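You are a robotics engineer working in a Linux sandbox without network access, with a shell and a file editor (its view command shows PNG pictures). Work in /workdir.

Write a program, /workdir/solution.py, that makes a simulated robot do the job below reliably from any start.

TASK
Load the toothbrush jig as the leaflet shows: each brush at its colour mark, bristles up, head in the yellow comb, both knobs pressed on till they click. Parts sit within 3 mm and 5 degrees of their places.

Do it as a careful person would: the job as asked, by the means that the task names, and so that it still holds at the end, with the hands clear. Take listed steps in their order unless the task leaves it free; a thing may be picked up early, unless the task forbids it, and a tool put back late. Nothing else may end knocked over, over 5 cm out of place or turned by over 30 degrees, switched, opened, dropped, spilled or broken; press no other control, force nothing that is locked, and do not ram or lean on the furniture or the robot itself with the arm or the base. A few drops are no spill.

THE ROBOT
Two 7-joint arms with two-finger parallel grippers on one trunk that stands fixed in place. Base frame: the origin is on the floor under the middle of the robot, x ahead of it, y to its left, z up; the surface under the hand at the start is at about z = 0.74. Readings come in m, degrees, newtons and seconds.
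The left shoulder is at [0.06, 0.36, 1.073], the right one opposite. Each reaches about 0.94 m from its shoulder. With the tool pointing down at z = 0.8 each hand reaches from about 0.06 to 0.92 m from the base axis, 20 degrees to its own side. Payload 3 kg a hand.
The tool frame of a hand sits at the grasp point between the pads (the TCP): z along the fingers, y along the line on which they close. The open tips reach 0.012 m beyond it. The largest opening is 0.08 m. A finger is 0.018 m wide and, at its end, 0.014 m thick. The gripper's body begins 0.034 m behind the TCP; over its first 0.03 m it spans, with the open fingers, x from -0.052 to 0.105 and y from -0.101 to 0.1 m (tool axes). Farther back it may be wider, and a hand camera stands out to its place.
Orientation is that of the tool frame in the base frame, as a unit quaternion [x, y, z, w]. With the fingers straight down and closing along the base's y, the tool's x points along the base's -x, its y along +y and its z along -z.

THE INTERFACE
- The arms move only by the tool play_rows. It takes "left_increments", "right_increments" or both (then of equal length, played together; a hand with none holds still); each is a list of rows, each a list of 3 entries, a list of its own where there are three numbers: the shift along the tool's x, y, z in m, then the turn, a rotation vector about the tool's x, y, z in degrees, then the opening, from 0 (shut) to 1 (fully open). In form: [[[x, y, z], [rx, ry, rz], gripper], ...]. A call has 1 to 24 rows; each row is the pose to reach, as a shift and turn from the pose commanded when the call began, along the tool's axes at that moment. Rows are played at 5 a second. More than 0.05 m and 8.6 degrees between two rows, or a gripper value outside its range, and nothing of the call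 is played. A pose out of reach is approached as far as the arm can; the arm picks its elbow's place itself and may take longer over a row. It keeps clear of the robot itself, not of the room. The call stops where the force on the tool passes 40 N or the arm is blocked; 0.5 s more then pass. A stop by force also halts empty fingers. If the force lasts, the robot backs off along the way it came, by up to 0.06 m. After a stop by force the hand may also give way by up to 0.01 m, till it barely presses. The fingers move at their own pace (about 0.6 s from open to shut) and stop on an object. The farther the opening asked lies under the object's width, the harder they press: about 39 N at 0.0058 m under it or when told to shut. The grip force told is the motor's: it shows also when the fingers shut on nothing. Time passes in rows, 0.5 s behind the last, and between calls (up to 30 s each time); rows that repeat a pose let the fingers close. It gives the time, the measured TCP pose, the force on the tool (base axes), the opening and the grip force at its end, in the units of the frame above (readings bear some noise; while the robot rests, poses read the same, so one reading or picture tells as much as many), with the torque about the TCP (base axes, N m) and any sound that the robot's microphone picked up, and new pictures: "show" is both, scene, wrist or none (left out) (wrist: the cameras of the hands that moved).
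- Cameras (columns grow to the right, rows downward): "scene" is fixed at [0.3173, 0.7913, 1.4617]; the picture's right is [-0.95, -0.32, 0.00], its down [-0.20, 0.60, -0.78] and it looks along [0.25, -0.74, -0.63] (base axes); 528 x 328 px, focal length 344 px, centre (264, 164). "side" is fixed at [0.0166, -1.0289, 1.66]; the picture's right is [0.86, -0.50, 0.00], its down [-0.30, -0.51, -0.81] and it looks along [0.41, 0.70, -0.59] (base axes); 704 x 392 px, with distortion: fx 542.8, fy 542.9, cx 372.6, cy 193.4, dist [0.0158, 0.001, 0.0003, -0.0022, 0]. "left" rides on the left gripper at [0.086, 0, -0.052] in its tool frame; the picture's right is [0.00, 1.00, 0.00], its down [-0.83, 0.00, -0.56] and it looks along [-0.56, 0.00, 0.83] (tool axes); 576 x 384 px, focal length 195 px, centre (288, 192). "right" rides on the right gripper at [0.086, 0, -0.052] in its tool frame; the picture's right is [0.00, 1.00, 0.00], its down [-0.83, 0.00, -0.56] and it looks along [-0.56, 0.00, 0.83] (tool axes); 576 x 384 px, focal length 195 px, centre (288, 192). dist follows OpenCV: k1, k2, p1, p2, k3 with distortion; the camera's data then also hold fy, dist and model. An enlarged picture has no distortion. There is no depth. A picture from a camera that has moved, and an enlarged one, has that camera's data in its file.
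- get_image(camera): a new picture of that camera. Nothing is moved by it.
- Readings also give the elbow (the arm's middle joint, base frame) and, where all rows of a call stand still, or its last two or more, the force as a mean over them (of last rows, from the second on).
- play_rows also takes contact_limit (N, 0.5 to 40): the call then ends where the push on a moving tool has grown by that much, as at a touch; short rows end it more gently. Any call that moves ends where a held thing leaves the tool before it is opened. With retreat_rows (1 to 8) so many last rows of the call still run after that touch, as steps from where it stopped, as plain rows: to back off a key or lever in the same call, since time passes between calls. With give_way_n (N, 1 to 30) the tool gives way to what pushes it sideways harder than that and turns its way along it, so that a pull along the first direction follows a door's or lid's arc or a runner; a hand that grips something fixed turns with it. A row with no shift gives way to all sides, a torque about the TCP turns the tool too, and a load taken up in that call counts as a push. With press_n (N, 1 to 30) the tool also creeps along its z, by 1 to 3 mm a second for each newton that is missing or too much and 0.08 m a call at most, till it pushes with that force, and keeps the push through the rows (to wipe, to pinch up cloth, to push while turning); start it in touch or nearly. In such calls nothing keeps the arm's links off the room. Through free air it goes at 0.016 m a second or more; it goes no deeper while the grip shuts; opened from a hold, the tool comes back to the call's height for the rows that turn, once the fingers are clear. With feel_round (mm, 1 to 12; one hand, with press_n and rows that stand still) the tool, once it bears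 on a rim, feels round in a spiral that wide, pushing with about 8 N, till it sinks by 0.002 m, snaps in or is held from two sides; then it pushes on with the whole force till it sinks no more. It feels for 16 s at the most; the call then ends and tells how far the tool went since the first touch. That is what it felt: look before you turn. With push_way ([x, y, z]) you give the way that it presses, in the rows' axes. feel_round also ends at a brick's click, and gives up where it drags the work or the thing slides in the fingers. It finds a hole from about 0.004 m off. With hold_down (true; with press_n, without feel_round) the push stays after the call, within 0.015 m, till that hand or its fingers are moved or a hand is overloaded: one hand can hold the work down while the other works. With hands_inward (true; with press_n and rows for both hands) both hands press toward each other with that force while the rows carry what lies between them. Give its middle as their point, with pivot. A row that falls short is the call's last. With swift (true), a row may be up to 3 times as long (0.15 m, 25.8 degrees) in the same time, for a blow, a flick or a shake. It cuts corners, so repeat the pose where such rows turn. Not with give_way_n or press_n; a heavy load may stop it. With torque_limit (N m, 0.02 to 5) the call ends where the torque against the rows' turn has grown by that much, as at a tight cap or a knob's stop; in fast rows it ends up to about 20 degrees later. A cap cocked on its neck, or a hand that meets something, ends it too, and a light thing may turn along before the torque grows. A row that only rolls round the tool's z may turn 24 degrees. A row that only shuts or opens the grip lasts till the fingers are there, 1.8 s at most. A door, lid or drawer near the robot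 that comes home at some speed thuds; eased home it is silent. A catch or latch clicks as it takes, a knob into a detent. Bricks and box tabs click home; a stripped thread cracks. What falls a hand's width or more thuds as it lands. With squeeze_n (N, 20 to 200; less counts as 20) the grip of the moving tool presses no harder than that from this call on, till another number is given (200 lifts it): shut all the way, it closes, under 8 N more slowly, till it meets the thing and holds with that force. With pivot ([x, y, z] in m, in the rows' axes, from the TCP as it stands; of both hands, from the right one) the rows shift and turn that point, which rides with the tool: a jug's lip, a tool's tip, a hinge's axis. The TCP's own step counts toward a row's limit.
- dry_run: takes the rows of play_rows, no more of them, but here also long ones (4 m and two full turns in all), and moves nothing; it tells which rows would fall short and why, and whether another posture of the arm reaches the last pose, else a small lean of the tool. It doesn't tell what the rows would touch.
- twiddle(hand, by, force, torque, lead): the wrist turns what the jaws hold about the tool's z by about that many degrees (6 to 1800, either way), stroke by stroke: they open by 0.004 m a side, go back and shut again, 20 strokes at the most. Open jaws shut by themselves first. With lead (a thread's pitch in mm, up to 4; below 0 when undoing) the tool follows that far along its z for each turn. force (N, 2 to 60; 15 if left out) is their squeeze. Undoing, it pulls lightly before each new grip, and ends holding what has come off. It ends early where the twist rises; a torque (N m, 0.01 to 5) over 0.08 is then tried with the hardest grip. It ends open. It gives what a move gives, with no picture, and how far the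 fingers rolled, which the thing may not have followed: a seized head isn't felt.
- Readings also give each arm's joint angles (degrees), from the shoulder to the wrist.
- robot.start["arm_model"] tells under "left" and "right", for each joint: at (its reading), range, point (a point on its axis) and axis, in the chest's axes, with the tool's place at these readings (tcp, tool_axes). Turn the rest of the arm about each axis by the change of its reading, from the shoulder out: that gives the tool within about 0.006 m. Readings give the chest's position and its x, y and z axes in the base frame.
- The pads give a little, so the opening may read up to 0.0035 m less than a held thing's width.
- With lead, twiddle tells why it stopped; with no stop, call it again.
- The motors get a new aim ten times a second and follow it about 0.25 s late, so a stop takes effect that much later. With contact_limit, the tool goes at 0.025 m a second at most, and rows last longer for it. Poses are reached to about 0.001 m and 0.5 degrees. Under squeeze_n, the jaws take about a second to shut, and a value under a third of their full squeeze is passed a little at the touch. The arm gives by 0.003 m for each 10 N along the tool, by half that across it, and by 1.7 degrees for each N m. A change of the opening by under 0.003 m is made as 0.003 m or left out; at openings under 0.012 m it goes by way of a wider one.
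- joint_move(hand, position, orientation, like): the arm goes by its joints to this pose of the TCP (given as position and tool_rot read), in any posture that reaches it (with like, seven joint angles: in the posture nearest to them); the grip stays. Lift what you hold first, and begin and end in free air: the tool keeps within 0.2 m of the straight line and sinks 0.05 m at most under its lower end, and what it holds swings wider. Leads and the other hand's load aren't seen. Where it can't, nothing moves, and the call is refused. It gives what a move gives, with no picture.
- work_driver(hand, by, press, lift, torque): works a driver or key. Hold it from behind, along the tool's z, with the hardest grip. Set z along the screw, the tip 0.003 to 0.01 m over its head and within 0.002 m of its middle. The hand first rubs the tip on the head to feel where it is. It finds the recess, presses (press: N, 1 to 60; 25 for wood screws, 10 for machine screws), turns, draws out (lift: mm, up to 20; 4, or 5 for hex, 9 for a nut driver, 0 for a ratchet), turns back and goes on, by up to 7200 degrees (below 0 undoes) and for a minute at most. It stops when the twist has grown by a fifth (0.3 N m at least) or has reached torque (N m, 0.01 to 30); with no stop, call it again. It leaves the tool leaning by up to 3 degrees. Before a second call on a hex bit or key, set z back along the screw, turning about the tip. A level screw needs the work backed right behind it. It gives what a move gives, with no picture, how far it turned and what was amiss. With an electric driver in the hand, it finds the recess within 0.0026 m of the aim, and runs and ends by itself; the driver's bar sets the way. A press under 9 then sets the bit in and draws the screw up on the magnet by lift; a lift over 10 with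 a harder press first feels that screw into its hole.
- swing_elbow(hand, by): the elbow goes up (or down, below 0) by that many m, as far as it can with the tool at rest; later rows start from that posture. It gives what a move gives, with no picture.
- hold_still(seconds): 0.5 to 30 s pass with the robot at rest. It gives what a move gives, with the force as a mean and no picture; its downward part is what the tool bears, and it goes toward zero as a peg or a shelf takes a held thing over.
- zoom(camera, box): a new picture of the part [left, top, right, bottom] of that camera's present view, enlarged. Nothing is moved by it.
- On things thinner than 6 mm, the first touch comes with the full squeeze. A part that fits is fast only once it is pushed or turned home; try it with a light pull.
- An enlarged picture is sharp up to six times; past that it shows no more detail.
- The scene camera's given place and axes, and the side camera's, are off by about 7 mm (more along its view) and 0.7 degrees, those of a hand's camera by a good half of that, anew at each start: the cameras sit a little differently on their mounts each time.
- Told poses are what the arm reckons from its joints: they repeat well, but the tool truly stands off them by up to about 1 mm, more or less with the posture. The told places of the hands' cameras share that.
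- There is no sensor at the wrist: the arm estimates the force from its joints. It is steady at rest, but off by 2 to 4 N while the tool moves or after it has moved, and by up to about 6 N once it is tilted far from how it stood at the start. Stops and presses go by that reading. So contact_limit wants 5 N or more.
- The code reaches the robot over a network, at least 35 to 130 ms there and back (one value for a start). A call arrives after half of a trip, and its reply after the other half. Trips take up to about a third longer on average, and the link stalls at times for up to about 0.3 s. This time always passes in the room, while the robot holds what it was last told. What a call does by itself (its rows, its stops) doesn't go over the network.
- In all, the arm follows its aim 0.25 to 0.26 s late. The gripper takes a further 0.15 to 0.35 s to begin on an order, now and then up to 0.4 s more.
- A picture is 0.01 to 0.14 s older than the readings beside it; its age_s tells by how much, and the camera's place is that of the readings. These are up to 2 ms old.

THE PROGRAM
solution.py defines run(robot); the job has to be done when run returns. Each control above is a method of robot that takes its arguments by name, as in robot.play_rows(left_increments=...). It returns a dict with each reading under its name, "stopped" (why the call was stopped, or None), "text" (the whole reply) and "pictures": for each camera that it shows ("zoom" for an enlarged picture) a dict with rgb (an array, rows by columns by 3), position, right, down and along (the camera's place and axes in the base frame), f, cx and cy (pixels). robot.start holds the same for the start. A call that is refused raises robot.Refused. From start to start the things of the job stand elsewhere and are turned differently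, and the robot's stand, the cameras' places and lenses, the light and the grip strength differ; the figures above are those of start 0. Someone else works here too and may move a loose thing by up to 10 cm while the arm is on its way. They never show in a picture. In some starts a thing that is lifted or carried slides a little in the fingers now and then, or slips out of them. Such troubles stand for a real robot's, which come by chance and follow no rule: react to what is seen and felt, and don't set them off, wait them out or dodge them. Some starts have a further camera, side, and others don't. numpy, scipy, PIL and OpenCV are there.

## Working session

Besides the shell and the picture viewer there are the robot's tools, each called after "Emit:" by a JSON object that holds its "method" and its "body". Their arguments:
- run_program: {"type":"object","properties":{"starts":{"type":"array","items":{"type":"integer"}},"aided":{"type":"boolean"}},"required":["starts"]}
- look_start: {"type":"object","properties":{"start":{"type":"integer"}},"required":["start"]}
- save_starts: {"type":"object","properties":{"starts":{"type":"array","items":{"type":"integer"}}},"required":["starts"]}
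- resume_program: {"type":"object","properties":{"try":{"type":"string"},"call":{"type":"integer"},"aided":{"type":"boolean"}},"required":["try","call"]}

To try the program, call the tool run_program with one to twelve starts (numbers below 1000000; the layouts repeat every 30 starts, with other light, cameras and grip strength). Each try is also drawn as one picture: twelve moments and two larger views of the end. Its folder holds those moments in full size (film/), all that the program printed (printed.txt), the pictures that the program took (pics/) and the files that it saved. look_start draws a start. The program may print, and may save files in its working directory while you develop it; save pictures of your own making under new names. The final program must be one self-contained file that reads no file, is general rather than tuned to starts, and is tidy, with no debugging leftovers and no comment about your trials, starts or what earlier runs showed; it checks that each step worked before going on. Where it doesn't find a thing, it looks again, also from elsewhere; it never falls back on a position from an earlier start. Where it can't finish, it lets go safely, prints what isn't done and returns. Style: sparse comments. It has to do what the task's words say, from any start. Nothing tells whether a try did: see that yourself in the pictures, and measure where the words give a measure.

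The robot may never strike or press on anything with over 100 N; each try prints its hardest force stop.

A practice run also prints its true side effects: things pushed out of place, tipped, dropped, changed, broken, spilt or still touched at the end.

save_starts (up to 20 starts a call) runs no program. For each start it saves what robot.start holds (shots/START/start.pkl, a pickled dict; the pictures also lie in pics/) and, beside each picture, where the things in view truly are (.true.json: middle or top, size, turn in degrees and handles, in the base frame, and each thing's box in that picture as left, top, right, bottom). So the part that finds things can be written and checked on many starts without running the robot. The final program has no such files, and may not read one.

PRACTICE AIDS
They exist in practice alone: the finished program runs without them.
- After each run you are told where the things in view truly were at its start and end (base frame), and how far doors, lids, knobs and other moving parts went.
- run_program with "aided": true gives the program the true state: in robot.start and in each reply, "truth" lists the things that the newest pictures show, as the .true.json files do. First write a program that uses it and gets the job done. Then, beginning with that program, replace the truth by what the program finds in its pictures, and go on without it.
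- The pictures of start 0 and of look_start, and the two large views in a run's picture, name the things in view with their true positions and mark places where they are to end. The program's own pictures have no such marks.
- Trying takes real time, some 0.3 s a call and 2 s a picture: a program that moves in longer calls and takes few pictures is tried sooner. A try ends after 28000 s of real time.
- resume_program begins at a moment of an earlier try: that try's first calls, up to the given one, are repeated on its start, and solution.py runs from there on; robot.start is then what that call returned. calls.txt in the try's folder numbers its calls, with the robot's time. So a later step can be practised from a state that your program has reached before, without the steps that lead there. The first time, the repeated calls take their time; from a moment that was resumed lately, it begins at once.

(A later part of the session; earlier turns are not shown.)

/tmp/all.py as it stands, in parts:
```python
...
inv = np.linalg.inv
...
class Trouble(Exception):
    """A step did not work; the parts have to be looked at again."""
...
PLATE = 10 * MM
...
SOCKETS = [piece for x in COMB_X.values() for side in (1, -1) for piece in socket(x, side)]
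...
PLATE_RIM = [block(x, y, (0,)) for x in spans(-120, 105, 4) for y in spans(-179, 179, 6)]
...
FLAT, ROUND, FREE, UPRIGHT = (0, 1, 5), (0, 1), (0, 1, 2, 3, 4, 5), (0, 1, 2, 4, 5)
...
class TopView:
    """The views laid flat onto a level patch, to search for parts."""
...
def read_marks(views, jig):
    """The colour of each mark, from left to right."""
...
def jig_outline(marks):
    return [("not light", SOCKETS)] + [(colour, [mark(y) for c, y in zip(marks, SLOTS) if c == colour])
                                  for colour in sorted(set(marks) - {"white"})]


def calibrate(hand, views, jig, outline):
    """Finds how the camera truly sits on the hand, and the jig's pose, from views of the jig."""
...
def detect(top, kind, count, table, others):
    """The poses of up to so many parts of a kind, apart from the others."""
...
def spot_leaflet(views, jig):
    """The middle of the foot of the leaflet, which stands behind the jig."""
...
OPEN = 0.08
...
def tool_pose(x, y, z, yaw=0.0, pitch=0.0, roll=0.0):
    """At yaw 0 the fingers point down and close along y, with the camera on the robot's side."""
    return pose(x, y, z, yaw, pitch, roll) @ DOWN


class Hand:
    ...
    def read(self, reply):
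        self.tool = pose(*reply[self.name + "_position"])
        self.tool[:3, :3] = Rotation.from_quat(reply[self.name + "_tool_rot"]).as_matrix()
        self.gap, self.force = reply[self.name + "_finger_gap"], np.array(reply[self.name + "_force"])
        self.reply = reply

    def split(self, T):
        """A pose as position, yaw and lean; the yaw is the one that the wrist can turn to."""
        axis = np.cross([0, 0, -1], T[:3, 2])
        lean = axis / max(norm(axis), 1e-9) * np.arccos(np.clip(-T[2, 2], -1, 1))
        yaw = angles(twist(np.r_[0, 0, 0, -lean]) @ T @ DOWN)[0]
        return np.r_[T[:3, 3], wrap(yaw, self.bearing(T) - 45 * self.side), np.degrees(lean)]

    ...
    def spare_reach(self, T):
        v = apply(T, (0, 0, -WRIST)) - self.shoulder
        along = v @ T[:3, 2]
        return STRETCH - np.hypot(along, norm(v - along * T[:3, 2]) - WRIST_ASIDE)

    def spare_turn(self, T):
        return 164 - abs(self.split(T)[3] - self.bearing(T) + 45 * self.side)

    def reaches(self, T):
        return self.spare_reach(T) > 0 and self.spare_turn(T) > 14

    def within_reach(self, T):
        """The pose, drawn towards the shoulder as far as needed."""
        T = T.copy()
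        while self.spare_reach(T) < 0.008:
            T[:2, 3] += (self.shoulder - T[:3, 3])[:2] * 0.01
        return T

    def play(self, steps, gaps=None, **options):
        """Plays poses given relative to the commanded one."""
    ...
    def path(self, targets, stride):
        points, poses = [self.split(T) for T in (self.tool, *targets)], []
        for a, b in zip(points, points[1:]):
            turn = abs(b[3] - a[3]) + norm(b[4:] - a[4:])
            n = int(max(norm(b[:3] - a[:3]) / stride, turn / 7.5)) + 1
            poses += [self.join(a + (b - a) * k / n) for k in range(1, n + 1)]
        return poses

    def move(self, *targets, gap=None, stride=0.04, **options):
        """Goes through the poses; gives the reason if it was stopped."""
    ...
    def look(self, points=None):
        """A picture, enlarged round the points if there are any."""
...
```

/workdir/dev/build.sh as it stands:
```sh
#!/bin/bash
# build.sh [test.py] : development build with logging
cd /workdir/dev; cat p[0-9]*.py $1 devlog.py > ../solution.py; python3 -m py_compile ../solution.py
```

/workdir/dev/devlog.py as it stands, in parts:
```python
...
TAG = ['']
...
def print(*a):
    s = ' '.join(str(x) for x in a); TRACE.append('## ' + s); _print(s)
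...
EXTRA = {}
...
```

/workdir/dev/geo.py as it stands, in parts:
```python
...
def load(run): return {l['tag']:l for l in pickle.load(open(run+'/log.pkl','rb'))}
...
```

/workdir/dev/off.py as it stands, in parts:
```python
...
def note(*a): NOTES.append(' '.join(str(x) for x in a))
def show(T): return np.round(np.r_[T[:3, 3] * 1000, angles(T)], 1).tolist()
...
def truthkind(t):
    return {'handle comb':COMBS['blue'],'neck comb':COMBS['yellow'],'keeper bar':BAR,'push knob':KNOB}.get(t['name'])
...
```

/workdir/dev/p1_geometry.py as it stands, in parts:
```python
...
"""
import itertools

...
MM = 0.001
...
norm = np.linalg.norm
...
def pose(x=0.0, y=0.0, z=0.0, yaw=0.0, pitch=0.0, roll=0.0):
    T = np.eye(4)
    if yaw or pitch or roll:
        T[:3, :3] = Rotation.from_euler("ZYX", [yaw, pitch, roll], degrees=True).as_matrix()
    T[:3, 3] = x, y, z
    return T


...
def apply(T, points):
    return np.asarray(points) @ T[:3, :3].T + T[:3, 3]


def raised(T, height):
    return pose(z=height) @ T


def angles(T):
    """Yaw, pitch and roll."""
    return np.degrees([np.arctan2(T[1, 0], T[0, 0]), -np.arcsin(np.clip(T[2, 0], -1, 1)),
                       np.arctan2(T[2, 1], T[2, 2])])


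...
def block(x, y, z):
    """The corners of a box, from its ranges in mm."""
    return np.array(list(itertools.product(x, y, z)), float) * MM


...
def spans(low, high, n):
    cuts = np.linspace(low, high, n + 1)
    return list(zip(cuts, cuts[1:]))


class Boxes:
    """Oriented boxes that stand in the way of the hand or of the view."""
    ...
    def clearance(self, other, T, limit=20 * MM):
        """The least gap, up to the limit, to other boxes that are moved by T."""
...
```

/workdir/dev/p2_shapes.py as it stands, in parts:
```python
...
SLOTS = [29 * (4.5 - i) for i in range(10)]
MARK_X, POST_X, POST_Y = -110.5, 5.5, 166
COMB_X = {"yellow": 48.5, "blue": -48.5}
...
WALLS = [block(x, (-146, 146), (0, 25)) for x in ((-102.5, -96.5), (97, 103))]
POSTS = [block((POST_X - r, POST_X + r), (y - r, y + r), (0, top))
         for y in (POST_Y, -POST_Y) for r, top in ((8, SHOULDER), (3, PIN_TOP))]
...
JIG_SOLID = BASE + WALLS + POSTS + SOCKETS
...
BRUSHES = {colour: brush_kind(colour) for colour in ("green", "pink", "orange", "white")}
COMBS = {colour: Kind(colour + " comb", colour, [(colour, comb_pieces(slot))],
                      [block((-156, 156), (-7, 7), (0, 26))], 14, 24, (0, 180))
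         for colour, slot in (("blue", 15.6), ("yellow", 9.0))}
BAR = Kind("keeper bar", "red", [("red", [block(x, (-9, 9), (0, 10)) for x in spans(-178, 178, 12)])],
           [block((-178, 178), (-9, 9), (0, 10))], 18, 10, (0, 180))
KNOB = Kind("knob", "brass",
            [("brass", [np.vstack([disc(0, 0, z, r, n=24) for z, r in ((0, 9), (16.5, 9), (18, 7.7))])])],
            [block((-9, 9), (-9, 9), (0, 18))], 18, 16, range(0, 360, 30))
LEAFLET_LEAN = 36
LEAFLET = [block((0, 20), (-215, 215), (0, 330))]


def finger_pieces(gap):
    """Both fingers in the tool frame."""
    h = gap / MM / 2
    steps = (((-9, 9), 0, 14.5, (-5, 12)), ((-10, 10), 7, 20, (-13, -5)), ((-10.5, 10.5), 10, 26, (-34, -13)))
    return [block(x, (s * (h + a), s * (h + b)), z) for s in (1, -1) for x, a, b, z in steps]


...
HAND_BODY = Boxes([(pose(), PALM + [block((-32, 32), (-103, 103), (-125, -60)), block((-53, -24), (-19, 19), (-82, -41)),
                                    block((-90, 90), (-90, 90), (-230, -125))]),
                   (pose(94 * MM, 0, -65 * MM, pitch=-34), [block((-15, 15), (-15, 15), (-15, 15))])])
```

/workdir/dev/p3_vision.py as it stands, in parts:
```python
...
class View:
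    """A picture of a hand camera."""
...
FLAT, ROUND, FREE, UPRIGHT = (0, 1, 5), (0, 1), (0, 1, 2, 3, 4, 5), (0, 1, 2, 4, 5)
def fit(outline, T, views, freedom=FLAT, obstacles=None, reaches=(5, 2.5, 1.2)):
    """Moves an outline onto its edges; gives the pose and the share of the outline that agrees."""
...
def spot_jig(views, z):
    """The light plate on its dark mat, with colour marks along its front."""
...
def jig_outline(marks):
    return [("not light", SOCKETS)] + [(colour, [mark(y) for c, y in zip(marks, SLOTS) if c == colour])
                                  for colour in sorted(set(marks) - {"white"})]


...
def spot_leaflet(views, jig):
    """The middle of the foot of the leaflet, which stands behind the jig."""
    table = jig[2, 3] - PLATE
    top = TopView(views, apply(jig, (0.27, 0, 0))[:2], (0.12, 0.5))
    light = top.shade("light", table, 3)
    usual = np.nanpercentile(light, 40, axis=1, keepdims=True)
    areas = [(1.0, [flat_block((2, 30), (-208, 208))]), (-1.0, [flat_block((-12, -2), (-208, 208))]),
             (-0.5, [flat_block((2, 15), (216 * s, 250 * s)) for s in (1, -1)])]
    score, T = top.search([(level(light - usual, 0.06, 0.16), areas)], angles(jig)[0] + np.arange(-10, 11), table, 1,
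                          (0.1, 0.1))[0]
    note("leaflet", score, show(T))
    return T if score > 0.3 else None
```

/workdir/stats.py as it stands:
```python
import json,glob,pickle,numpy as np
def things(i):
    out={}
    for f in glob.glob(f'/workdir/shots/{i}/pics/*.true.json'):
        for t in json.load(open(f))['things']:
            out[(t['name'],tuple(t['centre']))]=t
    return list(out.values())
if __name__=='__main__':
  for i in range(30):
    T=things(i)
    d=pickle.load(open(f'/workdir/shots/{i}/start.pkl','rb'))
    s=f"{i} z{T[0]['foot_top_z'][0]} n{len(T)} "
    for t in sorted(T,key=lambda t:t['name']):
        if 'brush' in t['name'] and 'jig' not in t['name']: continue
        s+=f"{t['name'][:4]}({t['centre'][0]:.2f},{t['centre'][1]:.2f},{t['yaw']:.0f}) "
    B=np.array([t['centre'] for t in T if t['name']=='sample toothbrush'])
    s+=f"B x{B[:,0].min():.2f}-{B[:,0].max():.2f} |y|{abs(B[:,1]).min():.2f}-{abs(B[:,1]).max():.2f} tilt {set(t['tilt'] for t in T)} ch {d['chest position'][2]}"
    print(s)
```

View /workdir/pics/v.png

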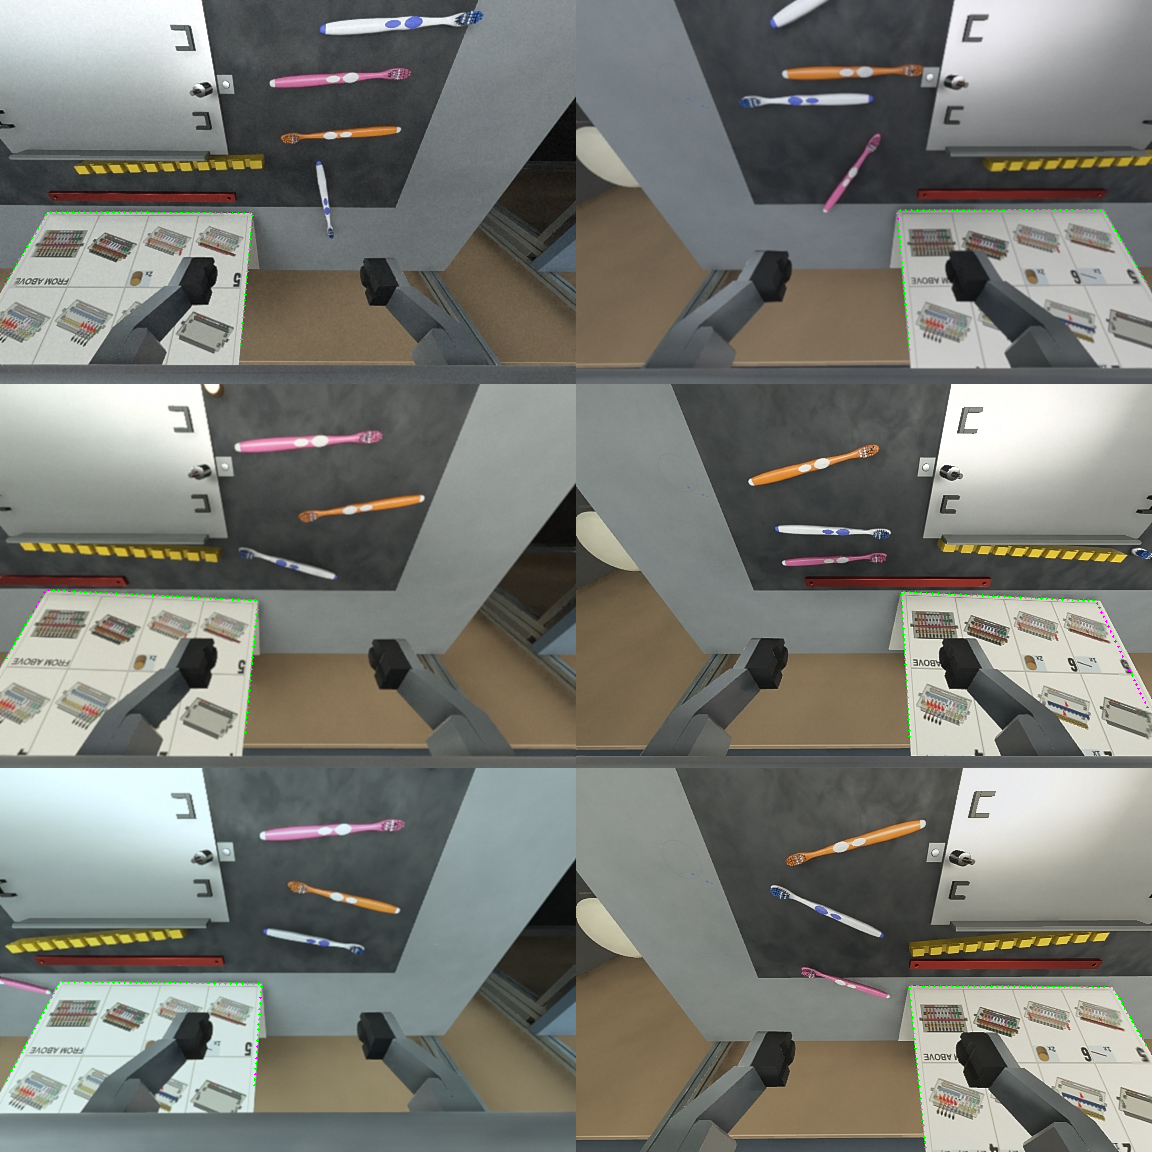

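```bash
cd /workdir/dev; python3 - <<'E'
s=open('p2_shapes.py').read()
s=s.replace('''LEAFLET_LEAN = 36
LEAFLET = [block((0, 20), (-215, 215), (0, 330))]
''','''LEAFLET_LEAN = pose(pitch=30)
LEAFLET = [block((0, 30), (-212, 212), (-10, 310))]
LEAFLET_FACE = [apply(LEAFLET_LEAN, block((0,), y, z)) for y in spans(-210, 210, 6) for z in spans(0, 240, 4)]
''')
open('p2_shapes.py','w').write(s)
s=open('p3_vision.py').read()
s=s.replace('''    note("leaflet", score, show(T))
    return T if score > 0.3 else None
''','''    T, agreement = fit([("light", LEAFLET_FACE)], T, views, FLAT, Boxes([(jig, WALLS + POSTS)]), (15, 8, 4, 2))
    note("leaflet", score, agreement, show(T))
    return T if score > 0.3 else None
''')
open('p3_vision.py','w').write(s)
E
cat > p5_plan.py <<'E'
# ---------------------------------------------------------------- planning

@functools.lru_cache(None)
def fingers(gap):
    return Boxes([(pose(), finger_pieces(gap))])


class Part:
    def __init__(self, kind, T):
        self.kind, self.T, self.seated = kind, T, False
        self.boxes = Boxes([(pose(), kind.solid)])


class Grasp:
    """The tool's pose on a part. A roll gains reach; the part squares up to the pads as they shut."""

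    def __init__(self, kind, along, yaw, pitch, roll, lift, slack):
        turn = pose(roll=roll) @ pose(pitch=pitch) @ tool_pose(0, 0, 0, yaw)
        self.gap = round(kind.width + 2 * slack * MM + 0.25 * abs(roll) * MM, 4)
        low = apply(turn, finger_pieces(self.gap)[0]).min(0)[2], apply(turn, finger_pieces(self.gap)[3]).min(0)[2]
        x, y, _ = apply(turn, (0, 0, 7 * MM))
        self.approach = pose(along * MM - x, -y, lift * MM - min(low)) @ turn
        self.bite = kind.flank - max(apply(self.approach, block((-9, 9), (s * self.gap / MM / 2,), (12,)))[:, 2].min()
                                     for s in (1, -1))
        self.hold = pose(along * MM - x, 0, self.approach[2, 3]) @ pose(roll=-roll) @ turn
        self.along, self.pitch, self.roll = along, pitch, roll
        middle = -8 if kind in BRUSHES.values() else 0
        self.cost = (abs(along - middle) / 40 + abs(pitch) / 20 + abs(roll) / 6 + (lift - 1.5) / 10 + (6 - slack) / 6)


@functools.lru_cache(None)
def grasps(kind):
    pitches, rolls = (0, 8, -8, 16, -16, 24, -24, 32, -32), (0, 5, -5, 9, -9)
    if kind is KNOB:
        choices = ((0,), range(0, 360, 15), (0, 12, -12, 24, -24), (0,), (2.5, 11.5))
    elif kind is BAR:
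        choices = (range(-160, 161, 20), (0, 180), pitches[:5], rolls, (1.2,))
    elif kind in COMBS.values():
        choices = ((0, 25, -25, 50, -50, 75, -75, 100, -100, 120, -120, 135, -135, 148, -148, 154, -154),
                   (0, 180), pitches[:5], rolls + (14, -14, 20, -20), (2.5, 11.5))
    else:
        choices = ((-75, -60, -45, -30, -22, -15, -8, 0, 8, 16, 26), (0, 180), pitches, rolls, (1.2,))
    found = [Grasp(kind, *choice) for choice in itertools.product(*choices, (6, 3))]
    return sorted((grasp for grasp in found if grasp.bite > 2.5 * MM), key=lambda grasp: grasp.cost)


class Room:
    """What stands in the way of a hand."""

    def __init__(self, table, placed):
        self.table, self.boxes = table, Boxes(placed)
        self.top = Boxes([(pose(0.7, 0, table), [block((-600, 600), (-1200, 1200), (-50, 0))])])

    def spare(self, tool, gap, load=None):
        """How much clearance is left beyond what is needed; a load is boxes and their pose in the hand."""
        spare = min(self.boxes.clearance(HAND_BODY, tool) - 3 * MM, self.top.clearance(HAND_BODY, tool) - 6 * MM,
                    self.boxes.clearance(fingers(gap), tool) - 1 * MM)
        return spare if load is None else min(spare, self.boxes.clearance(load[0], tool @ load[1]))

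    def approach(self, hand, tool, gap):
        """The clearance on the way down to a pose; below zero where the hand cannot get there."""
        if not hand.reaches(tool):
            return -1.0
        spare = self.spare(tool, gap)
        return spare if spare < 0 else min(spare, *(self.spare(raised(tool, h * MM), gap) for h in (12, 30, 55)))


def tightness(spare):
    return max(0.0, 1 - spare / (4 * MM))


def effort(hand, *tools):
    """Prefers short turns of the wrist and an arm that is not stretched."""
    yaws = [hand.split(T)[3] for T in (hand.tool, *tools)]
    return (np.abs(np.diff(yaws)).sum() / 900
            + sum(max(0.0, 0.3 - 6 * hand.spare_reach(T)) + max(0.0, 0.4 - hand.spare_turn(T) / 100) for T in tools))


def options(hands, room, kind, T, rolled, limit=np.inf):
    """Yields the hands and grasps that can take a part at T, with their costs, plain grasps first."""
    for grasp, hand in itertools.product(grasps(kind), hands):
        if grasp.cost > limit:
            return
        if rolled or not grasp.roll:
            spare = room.approach(hand, T @ grasp.approach, grasp.gap)
            if spare >= 0:
                yield grasp.cost + tightness(spare), hand, grasp


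def fit_for_seat(kind, grasp):
    """Whether a part held like this can be put into the jig."""
    if kind in COMBS.values():
        return abs(grasp.along) <= 50 and abs(grasp.pitch) <= 8 and abs(grasp.roll) <= 5
    if kind is BAR:
        return abs(grasp.along) <= 80 and abs(grasp.roll) <= 5
    return abs(grasp.roll) <= 5


def plan_direct(hands, room, seat_room, part, seat):
    """The cheapest (cost, hand, grasp, target) that takes the part to its seat in one go, or None."""
    kind, best = part.kind, None
    for cost, hand, grasp in options(hands, room, kind, part.T, True, 4):
        if best and grasp.cost > best[0]:
            break
        for target in [seat @ pose(yaw=turn) for turn in kind.turns] * fit_for_seat(kind, grasp):
            spare = seat_room.approach(hand, target @ grasp.hold, kind.width + 3 * MM)
            total = cost + tightness(spare) / 2 + effort(hand, part.T @ grasp.approach, target @ grasp.hold)
            if spare >= 0 and (best is None or total < best[0]):
                best = total, hand, grasp, target
    return best


def plan_relay(hands, room, seat_room, part, seat):
    """The same for a stop on the table, from where the part can go to its seat."""
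    kind = part.kind
    takes = sorted(itertools.islice(options(hands, room, kind, part.T, True), 30), key=lambda o: o[0])[:10]
    gives = [(hand, grasp) for grasp, hand, turn in itertools.product(grasps(kind)[:24], hands, kind.turns)
             if fit_for_seat(kind, grasp) and not grasp.roll
             and seat_room.approach(hand, seat @ pose(yaw=turn) @ grasp.hold, kind.width + 3 * MM) >= 0]
    stops = [pose(x, seat[1, 3] + y, room.table, yaw) for x in np.arange(0.34, 0.8, 0.04)
             for y in np.arange(-0.44, 0.45, 0.04) for yaw in range(0, 360, 30)]
    stops.sort(key=lambda T: norm((T - part.T)[:3, 3]) + 1.2 * norm((T - seat)[:3, 3]) + norm((T - part.T)[:3, 0]) / 20)
    for cost, hand, grasp in takes:
        for stop in stops:
            if (hand.spare_reach(stop @ grasp.hold) > 0.01 and room.boxes.clearance(part.boxes, stop, 0.04) > 0.03
                    and room.approach(hand, stop @ grasp.hold, grasp.gap) > 3 * MM
                    and any(h.spare_reach(stop @ g.hold) > 0.01 and room.approach(h, stop @ g.hold, g.gap) > 3 * MM
                            for h, g in gives[:8])):
                return cost + 3, hand, grasp, stop
    return None


E
sed -i 's/^import itertools/import functools\nimport itertools/' p1_geometry.py
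cat > tp.py <<'E'
from off import *
import stats
class FR: pass
def setup(i):
    r=FR(); r.start=pickle.load(open(f'/workdir/shots/{i}/start.pkl','rb'))
    hands=[Hand(r,'left'),Hand(r,'right')]
    T=things(i); jy=[-0.05,0.15,0.05]
    v=[View(r.start['pictures'][h.name],h) for h in hands]
    return hands,T
JY=pickle.load(open('jy.pkl','rb')) if glob.glob('jy.pkl') else None
if JY is None:
    JY=[]
    for i in range(30):
        hands,T=setup(i); r=hands[0].robot
        J=spot_jig([View(r.start['pictures'][h.name],h) for h in hands],0.75)
        JY.append(round((J[1,3]+0.05)*10)/10-0.05)
    pickle.dump(JY,open('jy.pkl','wb')); print(JY)
for i in map(int,sys.argv[1:]) if sys.argv[1:] else range(30):
    hands,T=setup(i); J=pose(0.6835,JY[i],0.75); Lf=pose(0.916,JY[i],0.74); t0=time.time()
    parts=[Part(truthkind(t) or BRUSHES['green'],pose(*t['centre'][:2],0.74,t['yaw'])) for t in T]
    def room(part,skip=False): return Room(0.74,[(J,JIG_SOLID),(Lf@LEAFLET_LEAN,LEAFLET)]+[(p.T,p.kind.solid) for p in parts if p is not part and not(skip and p.seated and p.kind in BRUSHES.values())])
    steps=[(COMBS[c],J@pose(COMB_X[c]*MM,0,0,90)) for c in COMBS]+[(BRUSHES['green'],J@pose(0,y*MM,0.016)) for y in SLOTS]+[(BAR,J@pose(POST_X*MM,0,0.029,90))]+[(KNOB,J@pose(POST_X*MM,s*POST_Y*MM,0.039)) for s in (1,-1)]
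    out=f'{i} jy{JY[i]:.2f} '
    for k,(kind,seat) in enumerate(steps):
        c=[p for p in parts if p.kind is kind and not p.seated]
        if not c: out+='MISSING '; continue
        p=max(c,key=lambda p:p.T[1,3])
        pl=plan_direct(hands,room(p),room(p,True),p,seat); tag='d'
        if pl is None: pl=plan_relay(hands,room(p),room(p,True),p,seat); tag='R'
        nm=kind.name[0] if kind not in BRUSHES.values() else f't{k-2}'
        if pl is None: out+=f'{nm}:NONE{p.T[:2,3]},{angles(p.T)[0]:.0f} '
        elif tag=='R' or pl[0]>1.3: g=pl[2]; out+=f"{nm}:{tag}{pl[1].name[0]}({g.along},p{g.pitch},r{g.roll},z{g.approach[2,3]*1000:.0f}){pl[0]:.1f} "
        p.T=seat; p.seated=True
    print(out,f'{time.time()-t0:.0f}s',flush=True)
E
timeout 550 python3 tp.py
```

```text
[-0.05, 0.15000000000000002, 0.05, 0.15000000000000002, 0.15000000000000002, -0.05, 0.05, -0.05, 0.05, 0.05, -0.05, -0.05, 0.05, 0.05, 0.15000000000000002, 0.05, -0.05, 0.05, -0.05, -0.05, -0.05, 0.15000000000000002, 0.05, -0.05, 0.05, 0.05, 0.05, -0.05, 0.15000000000000002, 0.05]
0 jy-0.05 y:Rl(120,p0,r0,z14)6.1 t5:dr(-8,p0,r0,z13)1.5 k:NONE[ 0.877 -0.05 ],-90  3s
1 jy0.15 y:Rl(-154,p0,r0,z14)7.7 k:NONE[ 0.879 -0.061],-90  1s
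2 jy0.05 y:Rr(-100,p-8,r-5,z18)7.6 t7:NONE[ 0.915 -0.27 ],-114 k:NONE[0.869 0.026],-90  1s
3 jy0.15 y:Rl(-100,p0,r0,z24)7.9 t6:dr(-15,p-8,r5,z17)1.8 k:NONE[0.879 0.16 ],-89  1s
4 jy0.15 y:dl(0,p-8,r5,z18)1.7 t7:dr(-8,p0,r5,z16)1.4 k:NONE[0.885 0.148],-86  1s
5 jy-0.05 y:Rl(-135,p0,r0,z24)8.2 k:NONE[ 0.881 -0.07 ],-85 k:dl(0,p12,r0,z20)1.5  1s
6 jy0.05 y:Rl(-135,p0,r0,z14)7.7 t7:dr(-8,p8,r5,z17)1.7 k:NONE[0.873 0.055],-93  1s
7 jy-0.05 y:Rr(154,p0,r-9,z28)10.3 k:NONE[ 0.877 -0.05 ],-90  1s
8 jy0.05 y:Rl(135,p0,r0,z14)7.4 t6:dr(-15,p-32,r0,z16)2.2 k:NONE[0.876 0.076],-89  1s
9 jy0.05 y:Rr(135,p0,r0,z24)8.2 t3:dl(26,p24,r-5,z18)3.6 k:NONE[0.879 0.084],-92  1s
10 jy-0.05 b:dl(0,p0,r5,z26)1.9 y:Rr(135,p0,r-5,z26)8.2 k:NONE[ 0.881 -0.081],-93  1s
11 jy-0.05 y:Rl(-148,p0,r0,z14)6.8 k:Rl(160,p8,r-5,z17)8.2  1s
12 jy0.05 y:Rr(135,p0,r0,z24)8.2 k:NONE[0.873 0.165],-93  1s
13 jy0.05 y:Rr(100,p16,r0,z17)6.4 t9:dr(26,p0,r0,z13)1.4 k:NONE[0.871 0.035],-91  1s
14 jy0.15 y:dl(0,p0,r0,z14)1.7 t1:dl(0,p16,r0,z15)1.5 k:NONE[0.864 0.182],-90  1s
15 jy0.05 y:Rr(100,p0,r0,z14)5.6 t6:dr(-75,p-24,r0,z16)3.3 k:NONE[0.868 0.051],-89  1s
16 jy-0.05 y:Rl(-135,p0,r5,z17)7.3 k:NONE[ 0.877 -0.05 ],-90  1s
17 jy0.05 y:Rr(154,p8,r0,z16)7.3 k:NONE[0.869 0.049],-91  1s
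18 jy-0.05 y:Rl(-148,p0,r20,z24)10.1 t2:dl(-22,p-24,r0,z16)1.8 k:Rr(160,p0,r0,z13)8.0  1s
19 jy-0.05 y:Rl(-148,p-8,r0,z16)7.2 t2:dl(-15,p-16,r0,z15)1.3 k:NONE[ 0.869 -0.067],-89  1s
20 jy-0.05 y:Rl(-148,p0,r-5,z26)8.6 k:NONE[ 0.873 -0.033],-92  1s
21 jy0.15 k:NONE[0.885 0.085],-90  1s
22 jy0.05 y:Rr(120,p8,r5,z18)7.3 t6:NONE[ 0.904 -0.267],-86 k:NONE[0.88  0.081],-87 k:dr(0,p24,r0,z23)1.7  1s
23 jy-0.05 y:Rl(-100,p-8,r5,z18)6.8 t1:dl(-8,p24,r0,z16)1.9 k:NONE[ 0.882 -0.169],93  1s
24 jy0.05 y:Rr(135,p0,r0,z24)8.2 t1:NONE[0.945 0.402],-130 k:NONE[0.877 0.05 ],-90  1s
25 jy0.05 y:Rr(148,p0,r0,z24)8.6 k:NONE[0.895 0.095],-89  1s
26 jy0.05 y:dl(-50,p0,r0,z24)4.1 k:NONE[0.867 0.031],-89  1s
27 jy-0.05 y:dr(-25,p-8,r-5,z27)4.7 k:NONE[ 0.877 -0.124],-90  1s
28 jy0.15 y:dl(-25,p-8,r0,z16)2.9 t8:NONE[ 0.936 -0.255],-145 k:NONE[0.878 0.097],-91  1s
29 jy0.05 y:Rl(-100,p0,r0,z14)6.2 k:NONE[0.877 0.05 ],-90  1s
```

```bash
cd /workdir/dev; cat > p6_job.py <<'E'
# ---------------------------------------------------------------- the job

HOVER = 55 * MM
SHIFTS = (0, 1, 2, 5)


class Cell:
    """The two hands and what they know of the table."""

    def __init__(self, robot):
        self.robot = robot
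        self.hands = [Hand(robot, "left"), Hand(robot, "right")]
        self.parts, self.jig, self.leaflet, self.marks = [], None, None, []

    @property
    def table(self):
        return self.jig[2, 3] - PLATE

    def stock(self):
        brushes = [(kind, self.marks.count(colour)) for colour, kind in BRUSHES.items()]
        return [(COMBS["blue"], 1), (COMBS["yellow"], 1), (BAR, 1), *brushes, (KNOB, 2)]

    def things(self, *without):
        return [(part.T, part.kind.solid) for part in self.parts if part not in without]

    def room(self, *without):
        return Room(self.table, [(self.jig, JIG_SOLID), (self.leaflet @ LEAFLET_LEAN, LEAFLET)] + self.things(*without))

    def cover(self, *without):
        return Boxes([(self.jig, WALLS + POSTS)] + self.things(*without))

    def park(self, hand):
        goal = tool_pose(0.38, 0.5 * hand.side, hand.shoulder[2] - 0.07)
        if norm((hand.tool - goal)[:3, 3]) > 0.02:
            rise = hand.within_reach(raised(hand.tool, np.clip(goal[2, 3] - 0.1 - hand.tool[2, 3], 0, 0.1)))
            hand.move(rise, goal)

    def travel(self, hand, goal, part=None, gap=None):
        """Goes to a pose over whatever lies between, with the other hand out of the way."""
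        self.park(self.hands[hand is self.hands[0]])
        room, load = self.room(part), part and (part.boxes, inv(hand.hold))
        width = round(max(hand.gap, gap or 0), 3)
        ends = min(8 * MM, *(room.spare(T, width, load) - 0.5 * MM for T in (hand.tool, goal)))
        for height in self.table + np.array((0, 70, 85, 100, 120, 150, 200)) * MM:
            way = [raised(T, max(0.0, height - T[2, 3])) for T in (hand.tool, goal)]
            if all(room.spare(T, width, load) > ends for T in hand.path(way, 0.012)[len(hand.path(way[:1], 0.012)):]):
                break
        stopped = hand.move(*way, goal, gap=gap)
        if stopped:
            raise Trouble(f"the {hand.name} hand was stopped on its way ({stopped})")

    def find_jig(self):
        hand = self.hands[0]
        self.park(self.hands[1])
        z = hand.shoulder[2] - 0.073
        for x, y in ((0.58, 0.08), (0.62, -0.05), (0.6, 0.25), (0.45, 0.05)):
            hand.move(tool_pose(x, y, z), gap=OPEN)
            view = hand.look()
            jig = spot_jig([view], 0.74 + PLATE)
            if jig is not None:
                self.jig, agreement = fit([("light", PLATE_RIM), ("not light", SOCKETS)], jig, [view], FLAT, None, (8, 4, 2))
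                self.marks = read_marks([view], self.jig)
                note("jig", show(self.jig), agreement, self.marks)
                if agreement > 0.4:
                    return view
        raise Trouble("the jig was not found")

    def study(self, hand):
        """Calibrates a hand's camera on the jig; gives views of that hand's side of the table."""
        s, (x, y, z), close = hand.side, self.jig[:3, 3], []
        for T, ends in ((tool_pose(x - 0.01, y + 0.05 * s, z + 0.15), (1, -1)),
                        (tool_pose(x - 0.05, y + 0.05 * s, z + 0.13, 60 * s), (s,)),
                        (tool_pose(x - 0.08, y + 0.10 * s, z + 0.12, 0, -25), (s,)),
                        (tool_pose(x - 0.05, y + 0.14 * s, z + 0.14, -45 * s, 20), (s,)),
                        (tool_pose(x + 0.05, y + 0.13 * s, z + 0.14, -90 * s), (s, -s))):
            hand.move(hand.within_reach(T), gap=OPEN)
            close += [hand.look(apply(self.jig, block((-125, 70), (60 * e, 185 * e), (0,)))) for e in ends]
        views = [hand.look()]
        hand.jig, agreement = calibrate(hand, close, self.jig, jig_outline(self.marks))
        note(hand.name, show(hand.jig), agreement, show(hand.mount))
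        if agreement < 0.7:
            raise Trouble(f"the {hand.name} camera could not be calibrated")
        hand.doubt = 1.5 * MM
        for T in (tool_pose(x + 0.06, y + 0.28 * s, z + 0.25), tool_pose(x - 0.26, y + 0.25 * s, z + 0.25)):
            hand.move(hand.within_reach(T))
            views.append(hand.look())
        return views

    def survey(self):
        views = [self.find_jig()]
        views += self.study(self.hands[0])
        self.park(self.hands[0])
        views += self.study(self.hands[1])
        self.jig = self.hands[0].jig.copy()
        self.jig[:3, 3] = np.mean([hand.jig[:3, 3] for hand in self.hands], 0)
        self.leaflet = spot_leaflet(views, self.jig)
        top = TopView(views, (0.63, self.jig[1, 3]), (0.4, 0.68), self.cover())
        for kind, count in self.stock():
            found = detect(top, kind, count, self.table, [(self.jig, JIG_SOLID)] + self.things())
            self.parts += [Part(kind, T) for T in found]

    def sight(self, hand, part):
        """Measures a loose part from close by."""
        view = hand.look(apply(part.T, part.kind.corners))
        part.T[2, 3] = hand.jig[2, 3] - PLATE
        T, agreement = fit(part.kind.outline, part.T, [view], ROUND if part.kind is KNOB else FLAT, self.cover(part))
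        note("sight", part.kind.name, round(agreement, 2), show(T), show(inv(part.T) @ T))
        if agreement < 0.5:
            raise Trouble(f"the {part.kind.name} is not where it was")
        part.T = T

    def gauge(self, hand, part):
        """Measures how the part sits in the hand."""
        T = hand.tool @ inv(hand.hold)
        view = hand.look(apply(T, part.kind.corners))
        S, agreement = fit(part.kind.outline, T, [view], UPRIGHT if part.kind is not KNOB else (0, 2), None, (6, 3, 1.5, 1))
        note("gauge", part.kind.name, round(agreement, 2), show(inv(T) @ S))
        hand.hold = inv(S) @ hand.tool

    def pick(self, hand, part, grasp):
        self.travel(hand, raised(part.T @ grasp.approach, HOVER), gap=grasp.gap + 0.02)
        self.sight(hand, part)
        goal = part.T @ grasp.approach
        hand.move(raised(goal, part.kind.top + 4 * MM), gap=grasp.gap)
        if hand.move(goal, contact_limit=7) and hand.tool[2, 3] > goal[2, 3] + 2.5 * MM:
            raise Trouble(f"the fingers met something beside the {part.kind.name}")
        hand.play([pose()], [0.0])
        if abs(hand.gap - part.kind.width) > 5 * MM:
            raise Trouble(f"the {part.kind.name} was not gripped")
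        hand.hold = grasp.hold.copy()
        hand.move(raised(hand.tool, 0.04), stride=0.015)

    def put_down(self, hand, part, T):
        self.travel(hand, raised(T @ hand.hold, 0.04), part)
        self.gauge(hand, part)
        hand.move(raised(T @ hand.hold, 8 * MM), stride=0.015)
        hand.move(raised(T @ hand.hold, -1 * MM), contact_limit=5)
        part.T = T
        hand.play([pose()], [part.kind.width + 10 * MM])
        hand.move(raised(hand.tool, HOVER), stride=0.02)

    def aim(self, hand, part, target):
        """Measures the jig from this posture, once over the near end of the seat and once over the seat."""
        hover = raised(target @ hand.hold, 0.016)
        back = pose(*hover[:2, 0] * 0.09, 0.03) @ hover
        views = []
        for T in (back, hover):
            self.travel(hand, T, part)
            views.append(hand.look())
        self.gauge(hand, part)
        hidden = Boxes([(self.jig, WALLS + POSTS)] + self.things(part)
                       + [(view.tool @ inv(hand.hold), part.kind.solid) for view in views[1:]])
        jig, agreement = fit(jig_outline(self.marks), hand.jig, views, SHIFTS, hidden, (2, 1.2))
        note("aim", round(agreement, 2), show(inv(hand.jig) @ jig))
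        return jig @ inv(hand.jig) @ target


E
cat > t_a.py <<'E'
def run(robot):
    c = Cell(robot); c.survey(); EXTRA.update({h.name: (h.jig, h.mount) for h in c.hands})
    for colour in ("blue", "yellow"):
        part = [p for p in c.parts if p.kind is COMBS[colour]][0]
        local = pose(COMB_X[colour] * MM, 0, 0, 90)
        for k in range(2):
            TAG[0] = colour
            plan = plan_direct(c.hands, c.room(part), c.room(part), part, c.jig @ local)
            if plan is None:
                _, hand, g, stop = plan_relay(c.hands, c.room(part), c.room(part), part, c.jig @ local)
                note('relay', hand.name, g.along, g.pitch, g.roll, show(stop))
                c.pick(hand, part, g); c.gauge(hand, part); c.put_down(hand, part, stop)
                continue
            _, hand, g, target = plan
            note('direct', hand.name, g.along, g.pitch, g.roll)
            c.pick(hand, part, g); c.gauge(hand, part)
            target = c.aim(hand, part, hand.jig @ inv(c.jig) @ target)
            hand.move(raised(target @ hand.hold, 11 * MM))
            hand.move(raised(target @ hand.hold, -1.5 * MM), contact_limit=6)
            note('off', show(inv(target) @ hand.tool @ inv(hand.hold)))
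            hand.play([pose()] * 5, press_n=8)
            note('off', show(inv(target) @ hand.tool @ inv(hand.hold)))
            hand.play([pose()], [0.025]); part.T = target; part.seated = True
            hand.move(raised(hand.tool, 0.1)); hand.look()
            break
    bar = [p for p in c.parts if p.kind is BAR][0]
    hand = c.hands[1]; TAG[0] = 'bar'
    at = bar.T @ pose(0.12 * np.sign(-bar.T[1, 0]), 0, 0.01)
    turn = tool_pose(0, 0, 0, 180, 24)
    tip = apply(turn, np.vstack(finger_pieces(0))); tip = tip[tip[:, 2] < tip[:, 2].min() + 1e-4].mean(0)
    goal = pose(*(at[:3, 3] - tip)) @ turn
    note(show(goal), hand.spare_reach(goal), hand.spare_turn(goal), c.room(bar).spare(goal, 0.0))
    c.travel(hand, raised(goal, HOVER), gap=0.03); c.sight(hand, bar)
    hand.move(raised(goal, 0.008), gap=0.0)
    hand.move(raised(goal, -0.004), contact_limit=5)
    hand.look()
    way = hand.tool[:3, :3].T @ np.array([-0.05, -0.05, 0])
    hand.play([pose(*way * k / 10) for k in range(1, 11)], press_n=6, push_way=(hand.tool[:3, :3].T @ [0, 0, -1]).tolist())
    hand.look()
    hand.move(raised(hand.tool, 0.1), gap=0.05); hand.look()
E
./build.sh t_a.py
```

```text
(no output)
```

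Emit:
{"method": "run_program", "body": {"starts": [0]}}

```text
start 0: the program ran to its end; ended at 157 s after 98 calls; force stops 0; side effects: none; picture: runs/011_start0/film.png
truly, at the start (base frame, m): handle comb middle [0.387, -0.007, 0.753], turned -99.0 degrees; neck comb middle [0.804, 0.033, 0.753], turned 92.0 degrees; sample toothbrush middle [0.458, 0.307, 0.749], turned 116.0 degrees; sample toothbrush middle [0.477, -0.406, 0.749], turned -124.0 degrees; sample toothbrush middle [0.676, 0.297, 0.749], turned 94.0 degrees; sample toothbrush middle [0.596, -0.355, 0.749], turned 112.0 degrees; sample toothbrush middle [0.89, 0.305, 0.749], turned 14.0 degrees; sample toothbrush middle [0.713, -0.412, 0.749], turned -89.0 degrees; sample toothbrush middle [0.619, 0.36, 0.749], turned 94.0 degrees; sample toothbrush middle [0.841, -0.359, 0.749], turned 147.0 degrees; sample toothbrush middle [0.679, -0.346, 0.749], turned 92.0 degrees; sample toothbrush middle [0.752, 0.312, 0.749], turned -85.0 degrees; keeper bar middle [0.877, -0.05, 0.745], turned -90.0 degrees; push knob middle [0.565, 0.241, 0.749], turned 42.0 degrees; push knob middle [0.414, -0.242, 0.749], turned -73.0 degrees
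truly, at the end (base frame, m): handle comb middle [0.635, -0.05, 0.763], turned -90.0 degrees; neck comb middle [0.733, -0.049, 0.767], turned 90.0 degrees; sample toothbrush middle [0.458, 0.307, 0.749], turned 116.0 degrees; sample toothbrush middle [0.477, -0.406, 0.749], turned -124.0 degrees; sample toothbrush middle [0.676, 0.297, 0.749], turned 94.0 degrees; sample toothbrush middle [0.596, -0.355, 0.749], turned 112.0 degrees; sample toothbrush middle [0.89, 0.305, 0.749], turned 14.0 degrees; sample toothbrush middle [0.713, -0.412, 0.749], turned -89.0 degrees; sample toothbrush middle [0.619, 0.36, 0.749], turned 94.0 degrees; sample toothbrush middle [0.841, -0.359, 0.749], turned 147.0 degrees; sample toothbrush middle [0.679, -0.346, 0.749], turned 92.0 degrees; sample toothbrush middle [0.752, 0.312, 0.749], turned -85.0 degrees; keeper bar middle [0.842, -0.093, 0.745], turned -94.0 degrees; push knob middle [0.565, 0.241, 0.749], turned 42.0 degrees; push knob middle [0.414, -0.242, 0.749], turned -73.0 degrees; toothbrush jig leaflet middle [1.014, -0.053, 0.873], turned -90.0 degrees
real 125 cpu 23
```

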